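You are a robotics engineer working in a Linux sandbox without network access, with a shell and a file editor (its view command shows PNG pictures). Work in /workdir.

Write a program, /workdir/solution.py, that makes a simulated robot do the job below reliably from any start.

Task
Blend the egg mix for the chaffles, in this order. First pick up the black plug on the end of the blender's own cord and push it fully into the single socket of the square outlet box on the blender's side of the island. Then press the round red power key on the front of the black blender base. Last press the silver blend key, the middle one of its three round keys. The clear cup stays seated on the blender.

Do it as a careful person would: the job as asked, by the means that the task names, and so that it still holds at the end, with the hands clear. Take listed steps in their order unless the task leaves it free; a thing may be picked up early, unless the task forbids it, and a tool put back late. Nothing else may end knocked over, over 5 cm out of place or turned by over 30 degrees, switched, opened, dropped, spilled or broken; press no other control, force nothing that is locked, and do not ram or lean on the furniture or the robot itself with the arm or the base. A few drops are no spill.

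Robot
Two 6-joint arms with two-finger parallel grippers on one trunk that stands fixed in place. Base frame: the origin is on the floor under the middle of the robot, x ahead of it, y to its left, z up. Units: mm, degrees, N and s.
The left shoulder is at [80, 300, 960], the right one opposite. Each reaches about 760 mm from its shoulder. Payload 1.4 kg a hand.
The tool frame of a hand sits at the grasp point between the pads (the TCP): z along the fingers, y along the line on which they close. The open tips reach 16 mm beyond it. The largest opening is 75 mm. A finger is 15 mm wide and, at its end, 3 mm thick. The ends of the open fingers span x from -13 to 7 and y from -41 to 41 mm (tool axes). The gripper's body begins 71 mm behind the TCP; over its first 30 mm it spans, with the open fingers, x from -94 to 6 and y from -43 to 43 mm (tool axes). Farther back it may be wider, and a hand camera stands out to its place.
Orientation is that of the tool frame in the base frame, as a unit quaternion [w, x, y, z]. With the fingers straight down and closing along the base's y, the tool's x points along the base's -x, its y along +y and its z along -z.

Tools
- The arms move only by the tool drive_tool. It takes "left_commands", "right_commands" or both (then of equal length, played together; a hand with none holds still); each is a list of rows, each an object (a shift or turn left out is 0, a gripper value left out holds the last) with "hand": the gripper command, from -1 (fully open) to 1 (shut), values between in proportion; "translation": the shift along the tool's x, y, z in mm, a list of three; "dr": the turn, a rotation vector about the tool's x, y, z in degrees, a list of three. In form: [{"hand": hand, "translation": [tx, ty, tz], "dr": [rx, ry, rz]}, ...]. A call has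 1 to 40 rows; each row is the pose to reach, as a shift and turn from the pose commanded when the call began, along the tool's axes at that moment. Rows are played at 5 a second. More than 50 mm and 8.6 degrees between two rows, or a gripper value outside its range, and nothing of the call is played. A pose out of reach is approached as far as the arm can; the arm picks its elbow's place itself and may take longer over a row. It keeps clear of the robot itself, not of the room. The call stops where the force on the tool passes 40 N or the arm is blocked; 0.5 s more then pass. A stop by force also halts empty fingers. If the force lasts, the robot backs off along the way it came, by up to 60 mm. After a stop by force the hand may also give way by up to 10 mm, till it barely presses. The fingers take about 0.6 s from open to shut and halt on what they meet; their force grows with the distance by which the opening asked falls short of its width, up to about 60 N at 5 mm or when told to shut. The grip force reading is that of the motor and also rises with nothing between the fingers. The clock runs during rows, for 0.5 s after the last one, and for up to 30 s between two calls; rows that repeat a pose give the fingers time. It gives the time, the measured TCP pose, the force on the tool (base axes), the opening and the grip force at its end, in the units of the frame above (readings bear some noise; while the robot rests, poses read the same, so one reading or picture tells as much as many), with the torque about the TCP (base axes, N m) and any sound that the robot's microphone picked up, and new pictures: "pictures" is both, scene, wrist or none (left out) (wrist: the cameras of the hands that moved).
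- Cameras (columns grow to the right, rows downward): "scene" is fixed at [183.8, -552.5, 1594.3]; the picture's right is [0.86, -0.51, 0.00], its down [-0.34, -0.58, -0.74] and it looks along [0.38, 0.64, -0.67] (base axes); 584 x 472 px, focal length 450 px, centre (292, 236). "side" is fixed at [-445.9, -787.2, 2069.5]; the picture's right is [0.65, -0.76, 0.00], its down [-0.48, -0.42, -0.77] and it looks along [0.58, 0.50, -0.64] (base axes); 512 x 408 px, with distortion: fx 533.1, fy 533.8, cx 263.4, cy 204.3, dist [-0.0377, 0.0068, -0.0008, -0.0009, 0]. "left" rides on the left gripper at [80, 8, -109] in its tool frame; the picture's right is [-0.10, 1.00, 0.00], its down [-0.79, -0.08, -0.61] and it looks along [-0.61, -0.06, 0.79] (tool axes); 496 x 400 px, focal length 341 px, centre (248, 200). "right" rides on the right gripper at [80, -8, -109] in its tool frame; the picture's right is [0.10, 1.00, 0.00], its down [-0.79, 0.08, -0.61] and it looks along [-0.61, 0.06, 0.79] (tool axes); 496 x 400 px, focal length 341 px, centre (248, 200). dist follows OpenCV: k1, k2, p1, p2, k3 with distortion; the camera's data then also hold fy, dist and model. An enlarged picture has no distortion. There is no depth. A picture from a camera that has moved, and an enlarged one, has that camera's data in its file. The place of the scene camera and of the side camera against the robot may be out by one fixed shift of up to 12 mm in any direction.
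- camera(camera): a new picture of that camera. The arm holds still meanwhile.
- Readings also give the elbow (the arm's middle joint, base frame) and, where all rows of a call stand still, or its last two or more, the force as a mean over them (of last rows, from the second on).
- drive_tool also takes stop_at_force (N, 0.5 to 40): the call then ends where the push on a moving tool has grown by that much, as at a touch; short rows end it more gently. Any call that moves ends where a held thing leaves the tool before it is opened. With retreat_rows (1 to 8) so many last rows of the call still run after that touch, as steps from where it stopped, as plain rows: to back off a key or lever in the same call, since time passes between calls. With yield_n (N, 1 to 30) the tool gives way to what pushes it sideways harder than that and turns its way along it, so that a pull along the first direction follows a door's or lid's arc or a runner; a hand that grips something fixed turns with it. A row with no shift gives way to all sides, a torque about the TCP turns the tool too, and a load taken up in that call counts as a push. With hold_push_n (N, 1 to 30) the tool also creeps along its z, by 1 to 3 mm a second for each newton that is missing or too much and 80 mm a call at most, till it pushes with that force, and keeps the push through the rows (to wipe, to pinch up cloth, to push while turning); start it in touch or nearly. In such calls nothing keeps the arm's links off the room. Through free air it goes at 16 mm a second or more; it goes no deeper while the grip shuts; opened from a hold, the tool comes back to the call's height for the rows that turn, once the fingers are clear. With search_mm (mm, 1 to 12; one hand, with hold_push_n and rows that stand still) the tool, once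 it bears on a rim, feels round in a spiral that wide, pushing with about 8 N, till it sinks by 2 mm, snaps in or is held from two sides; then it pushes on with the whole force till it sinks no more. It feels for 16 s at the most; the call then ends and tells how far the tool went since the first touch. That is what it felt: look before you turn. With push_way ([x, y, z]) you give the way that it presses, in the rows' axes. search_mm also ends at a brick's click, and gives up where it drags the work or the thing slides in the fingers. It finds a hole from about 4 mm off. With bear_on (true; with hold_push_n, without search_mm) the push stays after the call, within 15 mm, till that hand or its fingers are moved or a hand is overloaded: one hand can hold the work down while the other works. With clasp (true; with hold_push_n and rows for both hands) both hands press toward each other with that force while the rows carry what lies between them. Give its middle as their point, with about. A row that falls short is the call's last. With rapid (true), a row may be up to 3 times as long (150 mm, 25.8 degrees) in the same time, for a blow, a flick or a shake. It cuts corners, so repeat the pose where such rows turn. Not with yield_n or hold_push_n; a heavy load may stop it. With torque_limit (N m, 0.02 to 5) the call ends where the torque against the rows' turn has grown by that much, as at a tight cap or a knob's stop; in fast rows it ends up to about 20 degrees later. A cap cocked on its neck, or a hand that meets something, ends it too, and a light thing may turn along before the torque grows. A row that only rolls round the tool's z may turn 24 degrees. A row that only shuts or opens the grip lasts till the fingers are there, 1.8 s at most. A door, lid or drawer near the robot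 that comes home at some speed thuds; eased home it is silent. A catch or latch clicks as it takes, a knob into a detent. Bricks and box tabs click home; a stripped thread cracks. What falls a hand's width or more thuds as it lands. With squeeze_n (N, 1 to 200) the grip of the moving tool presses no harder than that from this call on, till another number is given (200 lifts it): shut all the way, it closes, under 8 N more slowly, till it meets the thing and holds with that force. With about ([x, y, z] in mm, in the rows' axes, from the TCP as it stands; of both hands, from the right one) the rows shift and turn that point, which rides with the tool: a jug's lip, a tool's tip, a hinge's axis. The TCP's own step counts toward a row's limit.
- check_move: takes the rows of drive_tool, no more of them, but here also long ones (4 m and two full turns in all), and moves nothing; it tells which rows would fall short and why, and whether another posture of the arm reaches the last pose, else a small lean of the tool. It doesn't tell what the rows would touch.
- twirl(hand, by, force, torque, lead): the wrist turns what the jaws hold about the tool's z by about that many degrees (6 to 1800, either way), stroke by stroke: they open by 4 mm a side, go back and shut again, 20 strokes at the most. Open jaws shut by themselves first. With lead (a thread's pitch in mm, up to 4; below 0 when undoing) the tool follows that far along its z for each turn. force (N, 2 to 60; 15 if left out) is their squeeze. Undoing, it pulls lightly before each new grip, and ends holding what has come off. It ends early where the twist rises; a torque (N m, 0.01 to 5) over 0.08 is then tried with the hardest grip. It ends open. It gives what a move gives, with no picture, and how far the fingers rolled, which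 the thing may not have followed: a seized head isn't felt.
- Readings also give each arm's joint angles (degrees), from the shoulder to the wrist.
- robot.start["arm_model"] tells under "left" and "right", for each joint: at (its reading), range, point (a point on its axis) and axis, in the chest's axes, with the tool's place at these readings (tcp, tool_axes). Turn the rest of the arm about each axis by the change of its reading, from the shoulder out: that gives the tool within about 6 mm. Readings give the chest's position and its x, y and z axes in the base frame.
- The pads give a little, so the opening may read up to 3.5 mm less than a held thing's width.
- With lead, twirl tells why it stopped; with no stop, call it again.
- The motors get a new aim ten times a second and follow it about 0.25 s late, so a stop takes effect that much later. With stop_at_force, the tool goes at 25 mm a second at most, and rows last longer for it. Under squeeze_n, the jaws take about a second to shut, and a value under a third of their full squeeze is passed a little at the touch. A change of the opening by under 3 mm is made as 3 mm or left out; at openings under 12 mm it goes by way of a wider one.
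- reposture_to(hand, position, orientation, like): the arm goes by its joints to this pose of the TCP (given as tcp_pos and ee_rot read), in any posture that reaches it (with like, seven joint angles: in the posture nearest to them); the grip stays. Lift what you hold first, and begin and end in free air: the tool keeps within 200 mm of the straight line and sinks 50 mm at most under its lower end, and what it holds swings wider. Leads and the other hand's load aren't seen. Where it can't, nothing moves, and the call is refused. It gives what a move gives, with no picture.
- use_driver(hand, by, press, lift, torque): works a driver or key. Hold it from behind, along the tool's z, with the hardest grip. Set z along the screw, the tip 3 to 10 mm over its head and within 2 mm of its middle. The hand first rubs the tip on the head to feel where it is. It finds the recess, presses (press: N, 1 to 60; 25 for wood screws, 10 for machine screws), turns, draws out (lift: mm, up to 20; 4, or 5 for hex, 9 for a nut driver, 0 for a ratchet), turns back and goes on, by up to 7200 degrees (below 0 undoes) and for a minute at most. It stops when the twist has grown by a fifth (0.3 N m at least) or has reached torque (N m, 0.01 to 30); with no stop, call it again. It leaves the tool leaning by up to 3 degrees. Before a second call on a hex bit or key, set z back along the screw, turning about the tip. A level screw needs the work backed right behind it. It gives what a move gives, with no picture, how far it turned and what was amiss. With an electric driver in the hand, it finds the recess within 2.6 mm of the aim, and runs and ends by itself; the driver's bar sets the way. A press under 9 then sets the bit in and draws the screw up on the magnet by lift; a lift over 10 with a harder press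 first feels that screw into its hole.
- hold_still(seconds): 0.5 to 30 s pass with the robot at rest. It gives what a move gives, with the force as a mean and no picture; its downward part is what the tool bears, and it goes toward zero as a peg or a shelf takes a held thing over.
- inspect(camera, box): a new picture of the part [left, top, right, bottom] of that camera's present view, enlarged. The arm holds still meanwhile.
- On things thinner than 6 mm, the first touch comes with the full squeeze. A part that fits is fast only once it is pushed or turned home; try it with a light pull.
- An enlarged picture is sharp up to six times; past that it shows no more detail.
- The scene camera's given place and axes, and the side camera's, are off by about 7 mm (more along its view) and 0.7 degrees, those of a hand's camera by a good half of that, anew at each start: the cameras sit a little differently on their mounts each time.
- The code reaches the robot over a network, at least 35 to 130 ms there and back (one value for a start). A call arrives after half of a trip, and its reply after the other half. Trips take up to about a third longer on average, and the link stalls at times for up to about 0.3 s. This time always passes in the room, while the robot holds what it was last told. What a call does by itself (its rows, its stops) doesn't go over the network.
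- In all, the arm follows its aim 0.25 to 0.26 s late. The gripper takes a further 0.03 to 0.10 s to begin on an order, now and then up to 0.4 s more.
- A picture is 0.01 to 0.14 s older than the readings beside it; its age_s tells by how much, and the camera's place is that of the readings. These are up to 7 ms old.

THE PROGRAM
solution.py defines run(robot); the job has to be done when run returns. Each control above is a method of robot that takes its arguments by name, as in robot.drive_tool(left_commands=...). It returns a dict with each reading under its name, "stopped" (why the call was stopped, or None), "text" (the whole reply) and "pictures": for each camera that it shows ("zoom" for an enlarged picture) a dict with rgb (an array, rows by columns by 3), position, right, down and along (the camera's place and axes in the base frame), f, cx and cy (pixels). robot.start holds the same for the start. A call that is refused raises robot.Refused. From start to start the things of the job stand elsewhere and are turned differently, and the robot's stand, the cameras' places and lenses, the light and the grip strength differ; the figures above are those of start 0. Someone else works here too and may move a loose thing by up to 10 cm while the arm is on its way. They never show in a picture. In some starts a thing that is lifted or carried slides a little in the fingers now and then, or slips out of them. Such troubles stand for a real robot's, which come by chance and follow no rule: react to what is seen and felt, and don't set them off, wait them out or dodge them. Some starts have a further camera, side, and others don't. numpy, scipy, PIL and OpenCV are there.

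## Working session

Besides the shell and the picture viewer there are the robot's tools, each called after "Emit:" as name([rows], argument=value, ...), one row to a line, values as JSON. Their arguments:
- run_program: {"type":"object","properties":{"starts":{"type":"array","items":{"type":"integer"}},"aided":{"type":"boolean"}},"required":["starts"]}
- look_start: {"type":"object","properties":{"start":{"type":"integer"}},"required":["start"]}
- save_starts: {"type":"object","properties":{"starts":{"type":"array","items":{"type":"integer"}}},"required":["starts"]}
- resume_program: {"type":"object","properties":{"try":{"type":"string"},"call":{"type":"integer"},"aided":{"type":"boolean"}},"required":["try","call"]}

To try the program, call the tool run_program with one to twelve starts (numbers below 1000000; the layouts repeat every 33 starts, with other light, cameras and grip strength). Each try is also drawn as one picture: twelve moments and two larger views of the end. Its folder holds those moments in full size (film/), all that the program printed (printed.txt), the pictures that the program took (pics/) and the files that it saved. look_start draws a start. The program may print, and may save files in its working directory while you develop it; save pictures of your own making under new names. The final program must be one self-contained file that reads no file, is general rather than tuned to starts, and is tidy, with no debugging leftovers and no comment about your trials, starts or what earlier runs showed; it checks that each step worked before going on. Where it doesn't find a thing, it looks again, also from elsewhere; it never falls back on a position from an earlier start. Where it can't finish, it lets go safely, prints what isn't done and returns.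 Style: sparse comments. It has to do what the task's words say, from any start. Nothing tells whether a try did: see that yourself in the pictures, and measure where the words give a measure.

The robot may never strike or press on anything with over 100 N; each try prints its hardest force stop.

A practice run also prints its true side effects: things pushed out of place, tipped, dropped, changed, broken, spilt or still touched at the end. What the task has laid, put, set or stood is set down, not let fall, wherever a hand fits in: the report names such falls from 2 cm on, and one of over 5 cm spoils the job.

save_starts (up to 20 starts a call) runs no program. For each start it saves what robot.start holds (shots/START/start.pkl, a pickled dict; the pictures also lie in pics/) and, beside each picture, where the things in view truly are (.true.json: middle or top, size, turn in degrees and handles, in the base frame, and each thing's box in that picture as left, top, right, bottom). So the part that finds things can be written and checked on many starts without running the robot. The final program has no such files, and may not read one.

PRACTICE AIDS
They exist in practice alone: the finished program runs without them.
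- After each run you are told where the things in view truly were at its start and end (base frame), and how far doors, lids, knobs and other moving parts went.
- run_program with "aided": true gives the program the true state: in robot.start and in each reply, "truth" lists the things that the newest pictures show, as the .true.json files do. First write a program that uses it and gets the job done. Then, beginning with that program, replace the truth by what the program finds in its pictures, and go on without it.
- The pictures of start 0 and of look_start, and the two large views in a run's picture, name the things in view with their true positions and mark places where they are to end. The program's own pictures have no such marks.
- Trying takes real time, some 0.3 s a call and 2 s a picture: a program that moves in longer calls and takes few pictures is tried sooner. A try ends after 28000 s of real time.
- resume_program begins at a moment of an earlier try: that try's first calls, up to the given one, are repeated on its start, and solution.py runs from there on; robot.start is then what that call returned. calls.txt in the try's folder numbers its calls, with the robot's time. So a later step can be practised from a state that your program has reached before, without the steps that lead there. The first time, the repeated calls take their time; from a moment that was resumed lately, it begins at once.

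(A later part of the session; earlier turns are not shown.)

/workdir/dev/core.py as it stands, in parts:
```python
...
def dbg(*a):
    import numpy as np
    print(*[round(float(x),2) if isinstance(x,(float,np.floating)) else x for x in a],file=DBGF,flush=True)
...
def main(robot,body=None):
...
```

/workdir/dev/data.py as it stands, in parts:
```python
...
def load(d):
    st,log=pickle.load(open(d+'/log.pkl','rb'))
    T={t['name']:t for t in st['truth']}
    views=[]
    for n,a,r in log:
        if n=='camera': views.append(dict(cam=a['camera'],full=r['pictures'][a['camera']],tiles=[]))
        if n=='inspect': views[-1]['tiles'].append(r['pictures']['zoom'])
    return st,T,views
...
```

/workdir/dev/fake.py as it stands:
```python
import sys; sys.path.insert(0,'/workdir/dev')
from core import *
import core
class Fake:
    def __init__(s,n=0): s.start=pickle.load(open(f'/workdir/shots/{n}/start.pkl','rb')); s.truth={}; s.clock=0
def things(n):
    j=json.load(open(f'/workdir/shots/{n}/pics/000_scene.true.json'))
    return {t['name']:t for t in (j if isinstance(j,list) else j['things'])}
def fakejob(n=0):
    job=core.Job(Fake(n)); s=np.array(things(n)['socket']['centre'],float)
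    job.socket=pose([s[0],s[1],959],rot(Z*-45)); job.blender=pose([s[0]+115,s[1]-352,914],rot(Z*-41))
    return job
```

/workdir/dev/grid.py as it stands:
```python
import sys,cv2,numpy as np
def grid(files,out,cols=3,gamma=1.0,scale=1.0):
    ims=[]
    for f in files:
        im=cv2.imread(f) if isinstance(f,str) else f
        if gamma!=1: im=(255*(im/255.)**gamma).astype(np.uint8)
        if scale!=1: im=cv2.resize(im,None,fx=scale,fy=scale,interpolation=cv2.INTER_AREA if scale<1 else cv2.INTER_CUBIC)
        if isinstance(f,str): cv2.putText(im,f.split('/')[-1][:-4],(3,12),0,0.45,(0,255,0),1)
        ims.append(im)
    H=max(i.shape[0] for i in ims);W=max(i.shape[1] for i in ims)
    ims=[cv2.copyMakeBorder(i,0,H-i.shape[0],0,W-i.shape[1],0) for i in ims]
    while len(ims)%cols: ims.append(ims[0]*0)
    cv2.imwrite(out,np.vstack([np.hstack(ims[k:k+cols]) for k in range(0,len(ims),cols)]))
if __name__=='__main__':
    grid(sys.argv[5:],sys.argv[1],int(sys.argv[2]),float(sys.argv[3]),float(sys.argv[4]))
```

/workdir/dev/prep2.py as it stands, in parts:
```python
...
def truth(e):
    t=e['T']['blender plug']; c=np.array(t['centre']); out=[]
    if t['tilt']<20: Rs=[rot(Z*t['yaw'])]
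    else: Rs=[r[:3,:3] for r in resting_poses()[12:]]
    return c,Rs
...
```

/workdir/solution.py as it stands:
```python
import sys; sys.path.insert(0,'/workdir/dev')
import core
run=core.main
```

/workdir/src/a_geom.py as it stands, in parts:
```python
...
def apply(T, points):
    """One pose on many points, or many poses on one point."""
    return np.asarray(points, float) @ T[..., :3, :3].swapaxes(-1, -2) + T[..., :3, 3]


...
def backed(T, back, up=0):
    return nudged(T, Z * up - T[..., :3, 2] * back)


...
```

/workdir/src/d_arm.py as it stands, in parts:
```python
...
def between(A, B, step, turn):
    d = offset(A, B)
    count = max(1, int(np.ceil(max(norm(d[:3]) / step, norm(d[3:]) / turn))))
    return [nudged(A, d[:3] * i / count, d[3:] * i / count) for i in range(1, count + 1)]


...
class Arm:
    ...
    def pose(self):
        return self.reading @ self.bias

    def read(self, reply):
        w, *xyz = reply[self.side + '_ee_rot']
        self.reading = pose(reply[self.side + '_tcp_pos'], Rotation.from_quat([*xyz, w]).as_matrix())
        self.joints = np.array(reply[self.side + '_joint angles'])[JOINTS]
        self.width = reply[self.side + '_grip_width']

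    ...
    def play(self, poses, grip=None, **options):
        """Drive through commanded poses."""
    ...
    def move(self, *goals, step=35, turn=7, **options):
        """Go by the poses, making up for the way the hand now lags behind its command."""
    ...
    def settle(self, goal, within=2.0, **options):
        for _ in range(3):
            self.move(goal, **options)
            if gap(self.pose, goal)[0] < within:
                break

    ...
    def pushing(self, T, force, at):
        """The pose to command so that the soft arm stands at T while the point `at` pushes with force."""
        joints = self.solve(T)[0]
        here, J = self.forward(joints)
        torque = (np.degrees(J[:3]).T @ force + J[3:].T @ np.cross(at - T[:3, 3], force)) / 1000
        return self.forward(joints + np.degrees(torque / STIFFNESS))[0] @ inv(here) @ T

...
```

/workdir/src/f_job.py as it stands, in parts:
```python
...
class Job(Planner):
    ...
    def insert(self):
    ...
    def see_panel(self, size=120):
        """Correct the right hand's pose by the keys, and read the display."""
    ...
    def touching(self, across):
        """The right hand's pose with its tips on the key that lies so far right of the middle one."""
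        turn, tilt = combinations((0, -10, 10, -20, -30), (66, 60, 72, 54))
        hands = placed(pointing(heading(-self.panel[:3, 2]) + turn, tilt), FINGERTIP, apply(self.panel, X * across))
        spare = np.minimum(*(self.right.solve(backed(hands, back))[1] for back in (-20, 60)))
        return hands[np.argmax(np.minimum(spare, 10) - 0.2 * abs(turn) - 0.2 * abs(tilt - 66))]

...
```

View /workdir/runs/016_start18/shots.png

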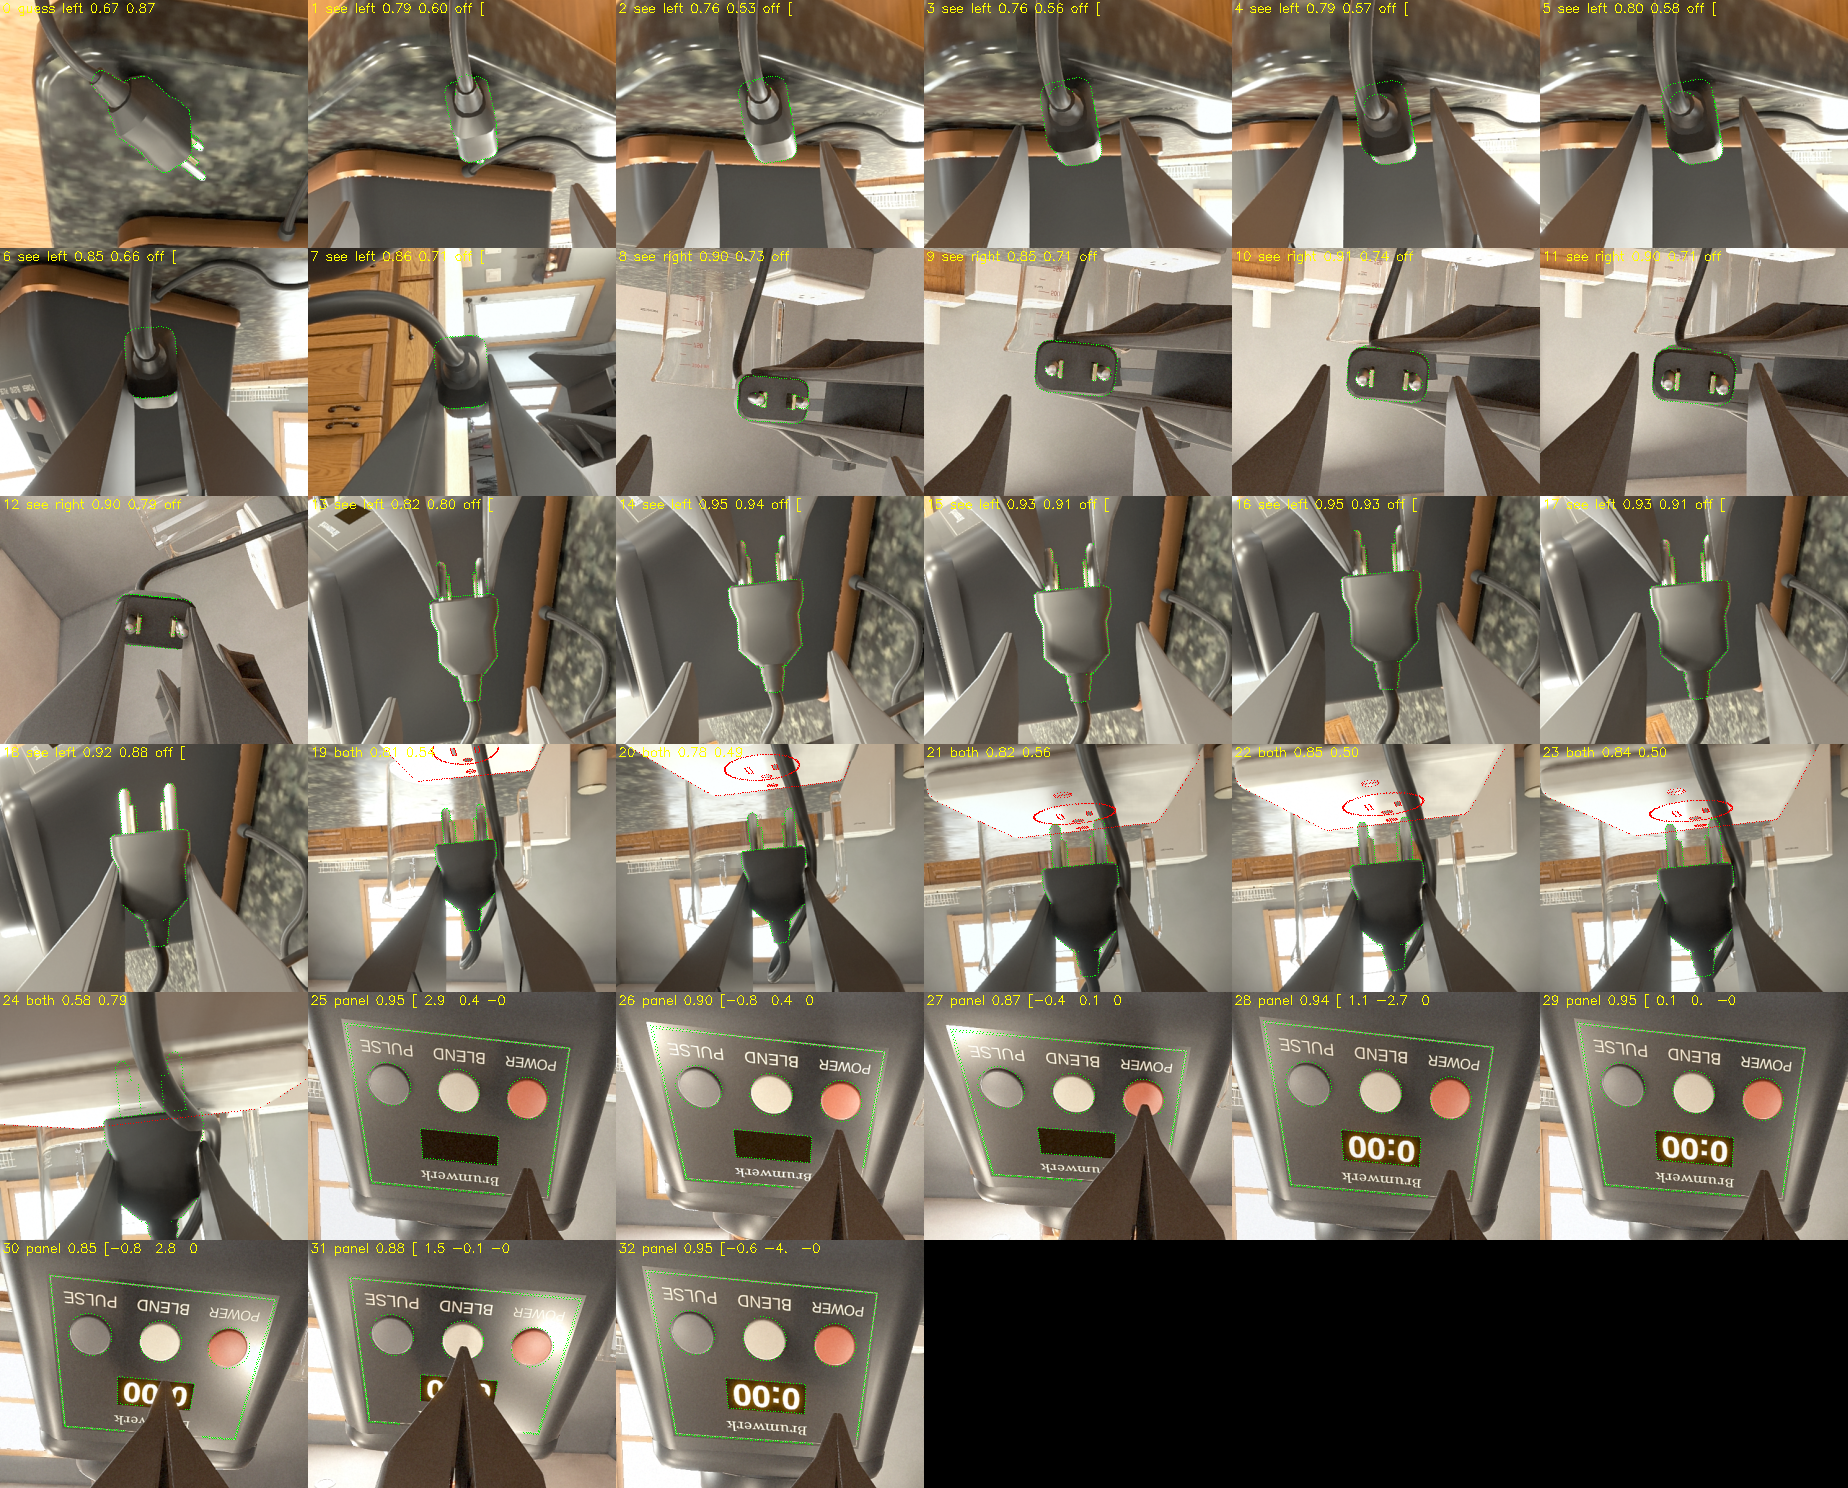

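View /workdir/runs/016_start13/shots.png

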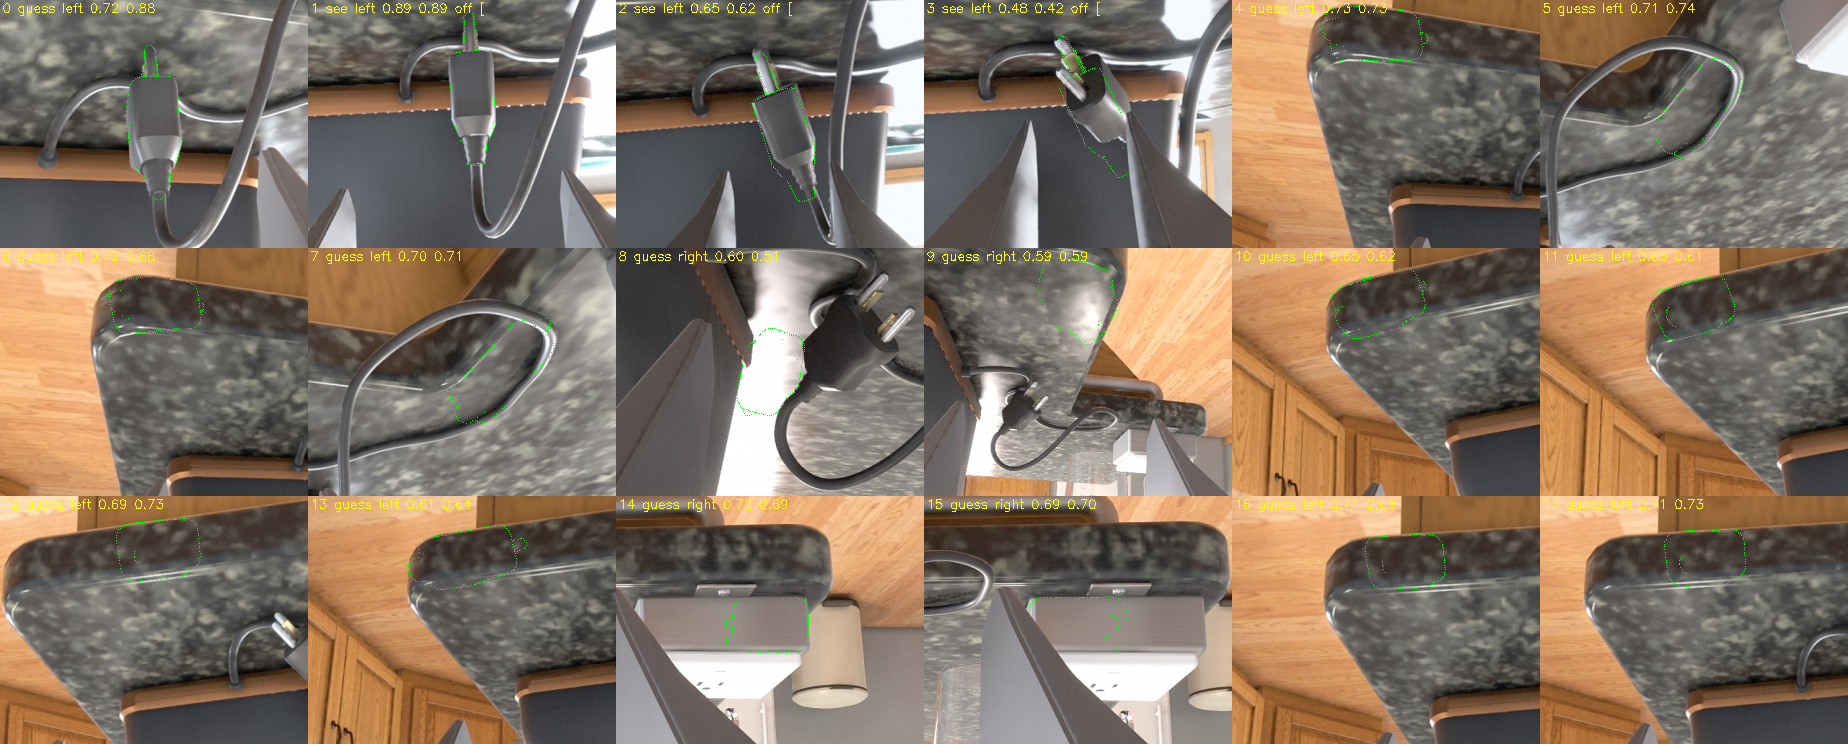

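```bash
cd /workdir && tail -32 runs/016_start18/calls.txt | tr '\n' ';'; echo; tail -12 runs/016_start2/calls.txt | tr '\n' ';'; python - <<'E'
import sys; sys.path.insert(0,'/workdir/dev')
import cv2
im=cv2.imread('runs/016_start2/shots.png'); print(im.shape); cv2.imwrite('view/a.png',im[248:])
E
```

```text
81 110.9 s drive_tool;82 111.0 s inspect;83 114.0 s drive_tool;84 114.1 s inspect;85 118.3 s drive_tool;86 123.8 s drive_tool;87 123.9 s inspect;88 126.0 s drive_tool;89 128.0 s drive_tool;90 130.7 s drive_tool;91 133.9 s drive_tool;92 134.0 s inspect;93 135.3 s drive_tool;94 135.3 s inspect;95 136.4 s drive_tool;96 136.5 s inspect;97 138.0 s drive_tool;98 139.2 s drive_tool;99 140.3 s drive_tool;100 141.5 s drive_tool;101 141.6 s inspect;102 141.8 s inspect;103 143.1 s drive_tool;104 143.2 s inspect;105 144.3 s drive_tool;106 145.2 s drive_tool;107 145.3 s inspect;108 146.6 s drive_tool;109 147.7 s drive_tool;110 149.2 s drive_tool;111 150.3 s drive_tool;112 150.4 s inspect;
32 43.5 s inspect;33 45.9 s drive_tool;34 45.9 s inspect;35 48.9 s drive_tool;36 49.0 s inspect;37 52.0 s drive_tool;38 52.0 s inspect;39 56.1 s drive_tool;40 61.5 s drive_tool;41 61.6 s inspect;42 65.8 s drive_tool;43 65.9 s inspect;(744, 1848, 3)
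```

View /workdir/view/a.png

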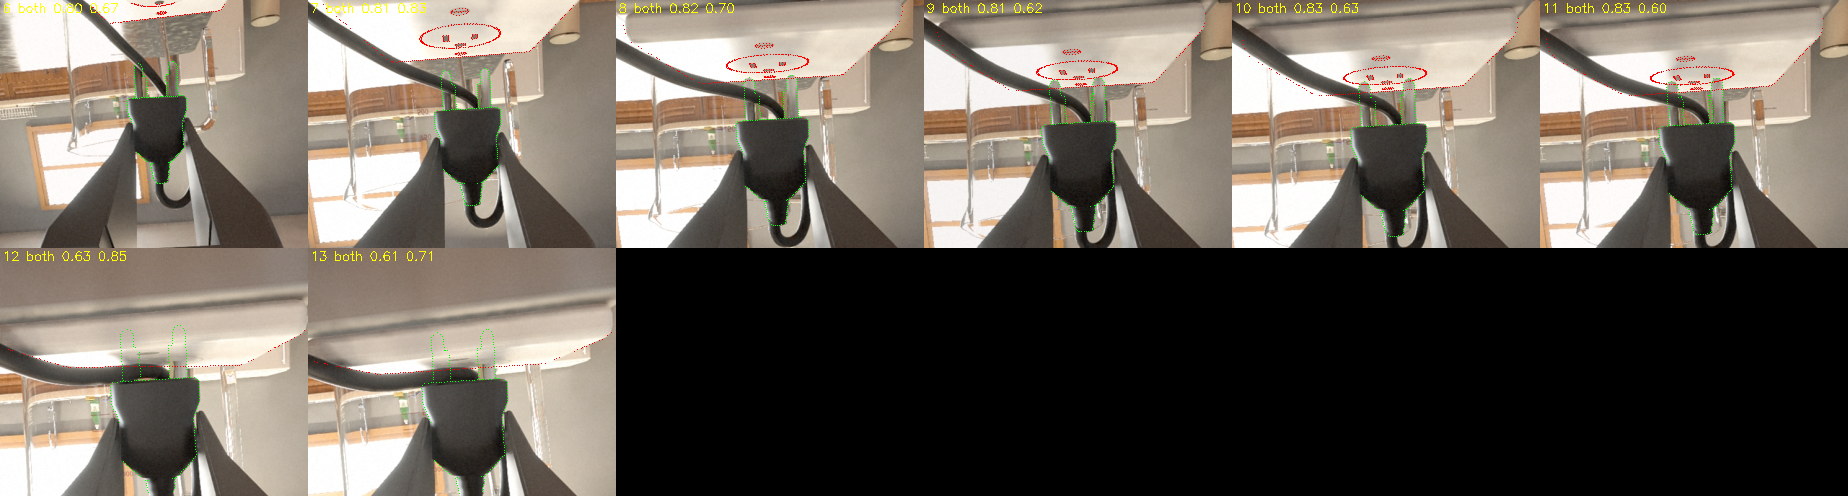

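```bash
cd /workdir && cat > dev/e2.py <<'E'
import sys; sys.path.insert(0,'/workdir/dev')
import core
from core import *
def body(robot):
    def go(rows,tag,**k):
        r=robot.drive_tool(right_commands=[dict(translation=[0,0,z],hand=1) for z in rows],**k)
        core.dbg(tag,r['clock'],r.get('heard'),r['stopped'],[robot.truth[k]['now'] for k in ('power key','blend key') if k in robot.truth],r['right_wrist_force'],r['right_tcp_pos'])
    core.dbg(robot.start['text'][:900])
    def look(tag):
        r=robot.camera(camera='right'); core.dbg(tag,r.get('clock'),r.get('heard'),[robot.truth[k]['now'] for k in ('power key','blend key') if k in robot.truth])
    for i in range(3):
        look('wait'); r=robot.hold_still(seconds=0.5); core.dbg(r['clock'],r.get('heard'),r['right_tcp_pos'])
    for i in range(10):
        go([-2],'back'); look('')
    go([-20,-40],'away'); look('')
def run(robot): core.main(robot,body)
E
cp dev/e2.py solution.py
```

```text
(no output)
```

Emit:
resume_program(try="016_start18", call=109, aided=true)

```text
start 18: the program ran to its end; ended at 160 s after 28 calls; force stops 0; side effects: none; picture: runs/017_start18/film.png
truly, at the start (base frame, mm): blender plug middle [540.0, -25.0, 929.0], turned 129.0 degrees; socket middle [624.0, 278.0, 948.0], turned 135.0 degrees; power key middle [655.0, -122.0, 1016.0], slid to -0.0 (shut 0.0, open 2.0); blend key middle [682.0, -145.0, 1016.0], slid to -0.0 (shut 0.0, open 2.0); blender cord middle [583.0, 52.0, 879.0]; pulse key middle [710.0, -169.0, 1016.0], slid to -0.0 (shut 0.0, open 2.0); measuring jug middle [747.0, 351.0, 986.0], turned 135.0 degrees; blender base middle [740.0, -74.0, 1020.0], turned 139.0 degrees
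truly, at the end (base frame, mm): blender plug middle [624.0, 278.0, 974.0], turned 135.0 degrees; socket middle [624.0, 278.0, 948.0], turned 135.0 degrees; power key middle [655.0, -122.0, 1016.0], slid to -0.0 (shut 0.0, open 2.0); blend key middle [682.0, -145.0, 1016.0], slid to -0.0 (shut 0.0, open 2.0); pulse key middle [710.0, -169.0, 1016.0], slid to -0.0 (shut 0.0, open 2.0); blender base middle [740.0, -74.0, 1020.0], turned 139.0 degrees; blender lid middle [756.0, -60.0, 1107.0], turned 139.0 degrees; blender cup middle [756.0, -60.0, 1195.0], turned 139.0 degrees; blender cord middle [616.0, 171.0, 934.0]; square white bowl middle [965.0, -138.0, 945.0], turned 143.0 degrees; measuring jug middle [747.0, 351.0, 986.0], turned 135.0 degrees; green pinch bowl middle [1008.0, -336.0, 935.0], turned 135.0 degrees; green spatula middle [1020.0, -419.0, 946.0], turned 104.0 degrees
truly, parts that move: power key slides from 0 (shut) to 2 (open) mm: -0 at the start, -0 to 2 on the way, -0 at the end; blend key slides from 0 (shut) to 2 (open) mm: -0 at the start, -0 to 2 on the way, -0 at the end; pulse key slides from 0 (shut) to 2 (open) mm: -0 at the start, -0 to -0 on the way, -0 at the end
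```

```bash
cd /workdir && cut -c1-220 runs/017_start18/dbg.txt; python - <<'E'
import sys; sys.path.insert(0,'/workdir/dev')
import cv2,glob
from grid import grid
fs=sorted(glob.glob('runs/017_start18/pics/*right.png'))
grid([cv2.imread(f)[::-1,::-1][120:330,120:380].copy() for f in fs[-14:]],'view/a.png',7)
E
```

```text
clock: 147.7
left_tcp_pos: [368.8, 292.3, 1086.2]
left_ee_rot: [0.264, 0.008, 0.964, 0.02]
left_wrist_force: [2.2, -0.7, 2.3]
left_moment: [0.04, -0.04, 0.04]
left_grip_width: 53.1
left_grip_force: 0.0
left_joint angles: [3.2, -6.5, 0.0, 88.6, 67.3, 93.7, 1.2]
left_elbow: [50.1, 301.0, 1222.0]
right_tcp_pos: [676.9, -153.6, 1012.2]
right_ee_rot: [0.464, -0.339, 0.783, 0.236]
right_wrist_force: [-9.7, -3.4, 0.1]
right_moment: [0.0, -0.14, 0.06]
right_grip_width: 0.0
right_grip_force: 44.5
right_joint angles: [4.9, 54.1, 0.0, 36.8, 35.4, 50.6, -21.3]
right_elbow: [293.2, -280.0, 1114.9]
right joints allow a turn about the tool's z of: [40.0, -90.0]
chest position: [-0.2, 0.0, 959.9]
chest axes: [[1.0, 0.0, 0.0002], [0.0, 1.0, 0.0001], [-0.0002, -0.0001, 1.0]]
heard: click
wait None None [-0.0, 2.0]
148.8 None [676.8, -153.6, 1012.3]
wait None None [-0.0, 2.0]
149.9 None [676.8, -153.6, 1012.3]
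wait None None [-0.0, 2.0]
151.1 None [676.8, -153.6, 1012.3]
back 151.8 None None [-0.0, 2.0] [4.5, -2.6, 4.9] [676.4, -153.8, 1012.3]
 None None [-0.0, 2.0]
back 152.6 None None [-0.0, 2.0] [-3.4, -2.8, 1.9] [676.5, -154.0, 1012.1]
 None None [-0.0, 2.0]
back 153.4 None None [-0.0, 2.0] [5.8, -1.8, 4.7] [676.3, -154.2, 1012.4]
 None None [-0.0, 2.0]
back 154.2 None None [-0.0, 2.0] [3.3, -1.4, 3.5] [676.3, -154.3, 1012.3]
 None None [-0.0, 2.0]
back 155.1 None None [-0.0, 2.0] [0.0, 0.1, 2.1] [676.2, -154.6, 1012.2]
 None None [-0.0, 1.9]
back 155.9 None None [-0.0, 1.4] [5.9, -0.7, 3.7] [675.7, -155.0, 1012.5]
 None None [-0.0, 1.4]
back 156.7 None None [-0.0, 0.9] [6.6, -0.3, 3.7] [674.5, -155.7, 1011.5]
 None None [-0.0, 0.9]
back 157.5 None None [-0.0, 0.3] [8.7, -0.3, 2.2] [673.1, -156.8, 1009.9]
 None None [-0.0, 0.3]
back 158.4 None None [-0.0, 0.1] [-0.6, 0.6, 0.3] [671.7, -157.0, 1008.0]
 None None [-0.0, 0.1]
back 159.2 None None [-0.0, -0.0] [3.4, 0.2, 0.7] [670.1, -157.8, 1006.8]
 None None [-0.0, -0.0]
away 160.2 None None [-0.0, -0.0] [8.0, 0.7, 1.1] [648.1, -184.0, 1023.8]
 None None [-0.0, -0.0]
cpu 1.23 real 352.59 heard [(147.7, 'click')]
```

View /workdir/view/a.png

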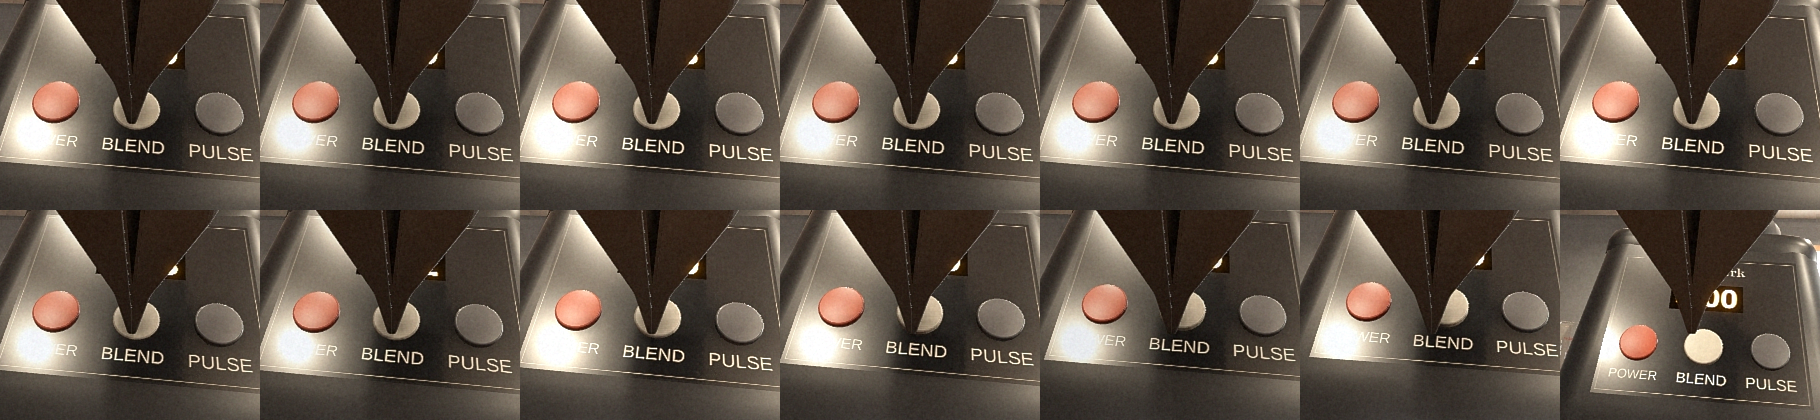

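```bash
cd /workdir && python - <<'E'
import sys; sys.path.insert(0,'/workdir/dev')
import cv2,glob
from grid import grid
fs=sorted(glob.glob('runs/017_start18/pics/*right.png'))
grid([cv2.resize(cv2.imread(f)[::-1,::-1][150:215,255:330].copy(),None,fx=3.4,fy=3.4,interpolation=cv2.INTER_CUBIC) for f in fs[-14:]],'view/a.png',7)
E
cat runs/017_start18/printed.txt | head; tail -30 runs/017_start18/calls.txt | tr '\n' ';'; grep -n "" runs/014_start1/calls.txt | tail -12 | tr '\n' ';'
```

```text
108 146.6 s drive_tool;109 147.7 s drive_tool;110 147.8 s camera;111 148.8 s hold_still;112 148.9 s camera;113 149.9 s hold_still;114 150.0 s camera;115 151.1 s hold_still;116 151.8 s drive_tool;117 151.8 s camera;118 152.6 s drive_tool;119 152.7 s camera;120 153.4 s drive_tool;121 153.5 s camera;122 154.2 s drive_tool;123 154.3 s camera;124 155.1 s drive_tool;125 155.1 s camera;126 155.9 s drive_tool;127 155.9 s camera;128 156.7 s drive_tool;129 156.7 s camera;130 157.5 s drive_tool;131 157.5 s camera;132 158.4 s drive_tool;133 158.4 s camera;134 159.2 s drive_tool;135 159.2 s camera;136 160.2 s drive_tool;137 160.3 s camera;72:72 95.3 s inspect;73:73 96.7 s drive_tool;74:74 97.7 s drive_tool;75:75 97.8 s inspect;76:76 98.9 s drive_tool;77:77 99.9 s drive_tool;78:78 100.0 s inspect;79:79 101.0 s drive_tool;80:80 103.0 s drive_tool;81:81 104.7 s drive_tool;82:82 104.8 s inspect;83:83 107.4 s drive_tool;
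```

View /workdir/view/a.png

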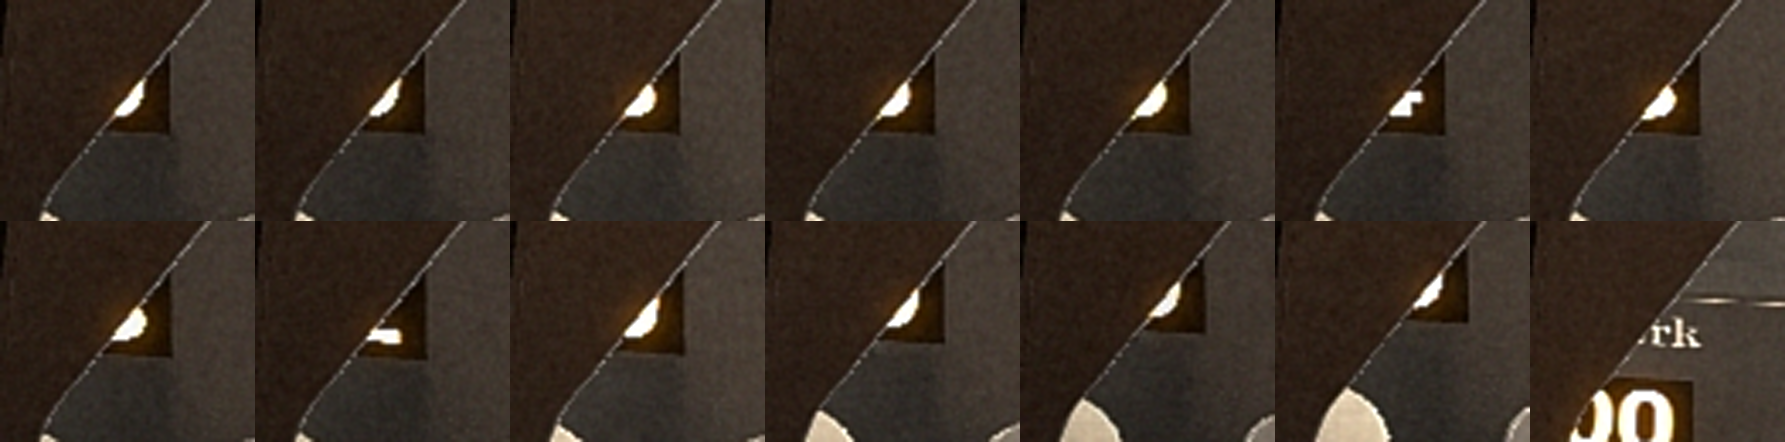

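```bash
cd /workdir && cat >> dev/core.py <<'E'
def resumed(robot,n):
    """a Job for a resumed try of start n"""
    now=robot.start; robot.start=pickle.load(open(f'/workdir/shots/{n}/start.pkl','rb'))
    job=Job(robot)
    for a in (job.left,job.right): a.read(now); a.aim=a.reading
    return job
E
cat > dev/e2.py <<'E'
import sys; sys.path.insert(0,'/workdir/dev')
import core
from core import *
def body(robot):
    job=resumed(robot,18); arm=job.right
    robot.hold_still(seconds=3)
    r=arm.play([backed(arm.aim,45),backed(arm.aim,80)]); core.dbg('first',r.get('heard'))
    job.panel=pose([682,-147,1017],rot(Z*-41)@PANEL_SLOPE)
    touch,rest=job.touching(0),backed(job.touching(-36),75)
    arm.move(rest); job.see_panel()
    for style in ('fast','fast','one','one','hold','hold','slow','slow','one','one'):
        arm.move(backed(touch,30)); job.see_panel(); arm.settle(backed(touch,10)); job.see_panel()
        start, way = arm.aim @ arm.bias, touch[:3, 2]
        depth, tip = (touch - arm.pose)[:3, 3] @ way + 2, apply(touch, FINGERTIP)
        ins=between(start, backed(start, -depth), 4, 5); push=[arm.pushing(backed(start, -depth), way * f, tip) for f in (2,4,6)]
        H=[]
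        if style=='one': H.append(arm.play(ins+push+[push[-1],backed(start,20),backed(start,50)]).get('heard'))
        else:
            H.append(arm.play(ins+push).get('heard'))
            if style=='hold': robot.hold_still(seconds=2)
            H.append(arm.play([backed(start,20),backed(start,50)] if style!='slow' else between(push[-1],backed(start,20),4,5)).get('heard'))
        arm.move(rest); job.see_panel(); core.dbg('STYLE',style,H,len(core.SHOTS)-1)
def run(robot): core.main(robot,body)
E
cp dev/e2.py solution.py
```

```text
(no output)
```

Emit:
resume_program(try="016_start18", call=109, aided=true)

```text
start 18: the program crashed; ended at 227 s after 81 calls; force stops 0; side effects: none; picture: runs/018_start18/film.png
truly, at the start (base frame, mm): blender plug middle [540.0, -25.0, 929.0], turned 129.0 degrees; socket middle [624.0, 278.0, 948.0], turned 135.0 degrees; power key middle [655.0, -122.0, 1016.0], slid to -0.0 (shut 0.0, open 2.0); blend key middle [682.0, -145.0, 1016.0], slid to -0.0 (shut 0.0, open 2.0); blender cord middle [583.0, 52.0, 879.0]; pulse key middle [710.0, -169.0, 1016.0], slid to -0.0 (shut 0.0, open 2.0); measuring jug middle [747.0, 351.0, 986.0], turned 135.0 degrees; blender base middle [740.0, -74.0, 1020.0], turned 139.0 degrees
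truly, at the end (base frame, mm): blender plug middle [624.0, 278.0, 974.0], turned 135.0 degrees; socket middle [624.0, 278.0, 948.0], turned 135.0 degrees; power key middle [655.0, -122.0, 1016.0], slid to -0.0 (shut 0.0, open 2.0); blend key middle [682.0, -145.0, 1016.0], slid to -0.0 (shut 0.0, open 2.0); pulse key middle [710.0, -169.0, 1016.0], slid to -0.0 (shut 0.0, open 2.0); blender base middle [740.0, -74.0, 1020.0], turned 139.0 degrees; blender lid middle [756.0, -60.0, 1107.0], turned 139.0 degrees; blender cup middle [756.0, -60.0, 1195.0], turned 139.0 degrees; square white bowl middle [965.0, -138.0, 945.0], turned 143.0 degrees; blender cord middle [616.0, 171.0, 934.0]; green pinch bowl middle [1008.0, -336.0, 935.0], turned 135.0 degrees; measuring jug middle [747.0, 351.0, 986.0], turned 135.0 degrees; white pinch bowl middle [1078.0, -261.0, 935.0], turned 135.0 degrees; green spatula middle [1020.0, -419.0, 946.0], turned 104.0 degrees; fork middle [1095.0, -23.0, 925.0], turned -137.0 degrees; black measuring spoon middle [1007.0, -438.0, 919.0], turned -125.0 degrees
truly, parts that move: power key slides from 0 (shut) to 2 (open) mm: -0 at the start, -0 to -0 on the way, -0 at the end; blend key slides from 0 (shut) to 2 (open) mm: -0 at the start, -0 to 2 on the way, -0 at the end; pulse key slides from 0 (shut) to 2 (open) mm: -0 at the start, -0 to -0 on the way, -0 at the end
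Traceback (most recent call last):
  File "solution.py", line 23, in run
    def run(robot): core.main(robot,body)
                    ~~~~~~~~~^^^^^^^^^^^^
  File "/workdir/dev/core.py", line 50, in main
    try: (body or run)(ROBOT)
         ~~~~~~~~~~~~~^^^^^^^
  File "solution.py", line 17, in body
    if style=='one': H.append(arm.play(ins+push+[push[-1],backed(start,20),backed(start,50)]).get('heard'))
                              ~~~~~~~~^^^^^^^^^^^^^^^^^^^^^^^^^^^^^^^^^^^^^^^^^^^^^^^^^^^^^^^
  File "/workdir/src/d_arm.py", line 106, in play
    reply = self.robot.drive_tool(**{self.side + '_commands': rows}, **options)
  File "/workdir/dev/rec.py", line 17, in g
    r=f(**k); s.note(r); return r
Refused: row 9 steps farther than a row can; nothing moved
```

```bash
cd /workdir && grep -E "first|STYLE|cpu" runs/018_start18/dbg.txt | cut -c1-300; python - <<'E'
import sys; sys.path.insert(0,'/workdir/dev')
from fake import *
from grid import grid
K=pickle.load(open('runs/018_start18/kept.pkl','rb'))
grid([k['view']['rgb'][::-2,::-2,::-1].copy() for k in K[::3]],'view/a.png',6)
E
```

```text
first None
STYLE fast ['click', None] 3
STYLE fast ['click', None] 6
STYLE one ['click'] 9
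STYLE one ['click'] 12
STYLE hold ['click', 'click, click, click'] 15
STYLE hold ['click', 'click, click'] 18
STYLE slow ['click', 'click'] 21
STYLE slow ['click', 'click, click, click'] 24
cpu 5.48 real 129.12 heard [(147.7, 'click'), (161.1, 'click'), (168.7, 'click'), (175.8, 'click'), (182.9, 'click'), (188.6, 'click'), (192.1, 'click, click, click'), (198.7, 'click'), (202.2, 'click, click'), (208.8, 'click'), (212.1, 'click'), (218.9, 'click'), (222.1, 'click, click, click')]
```

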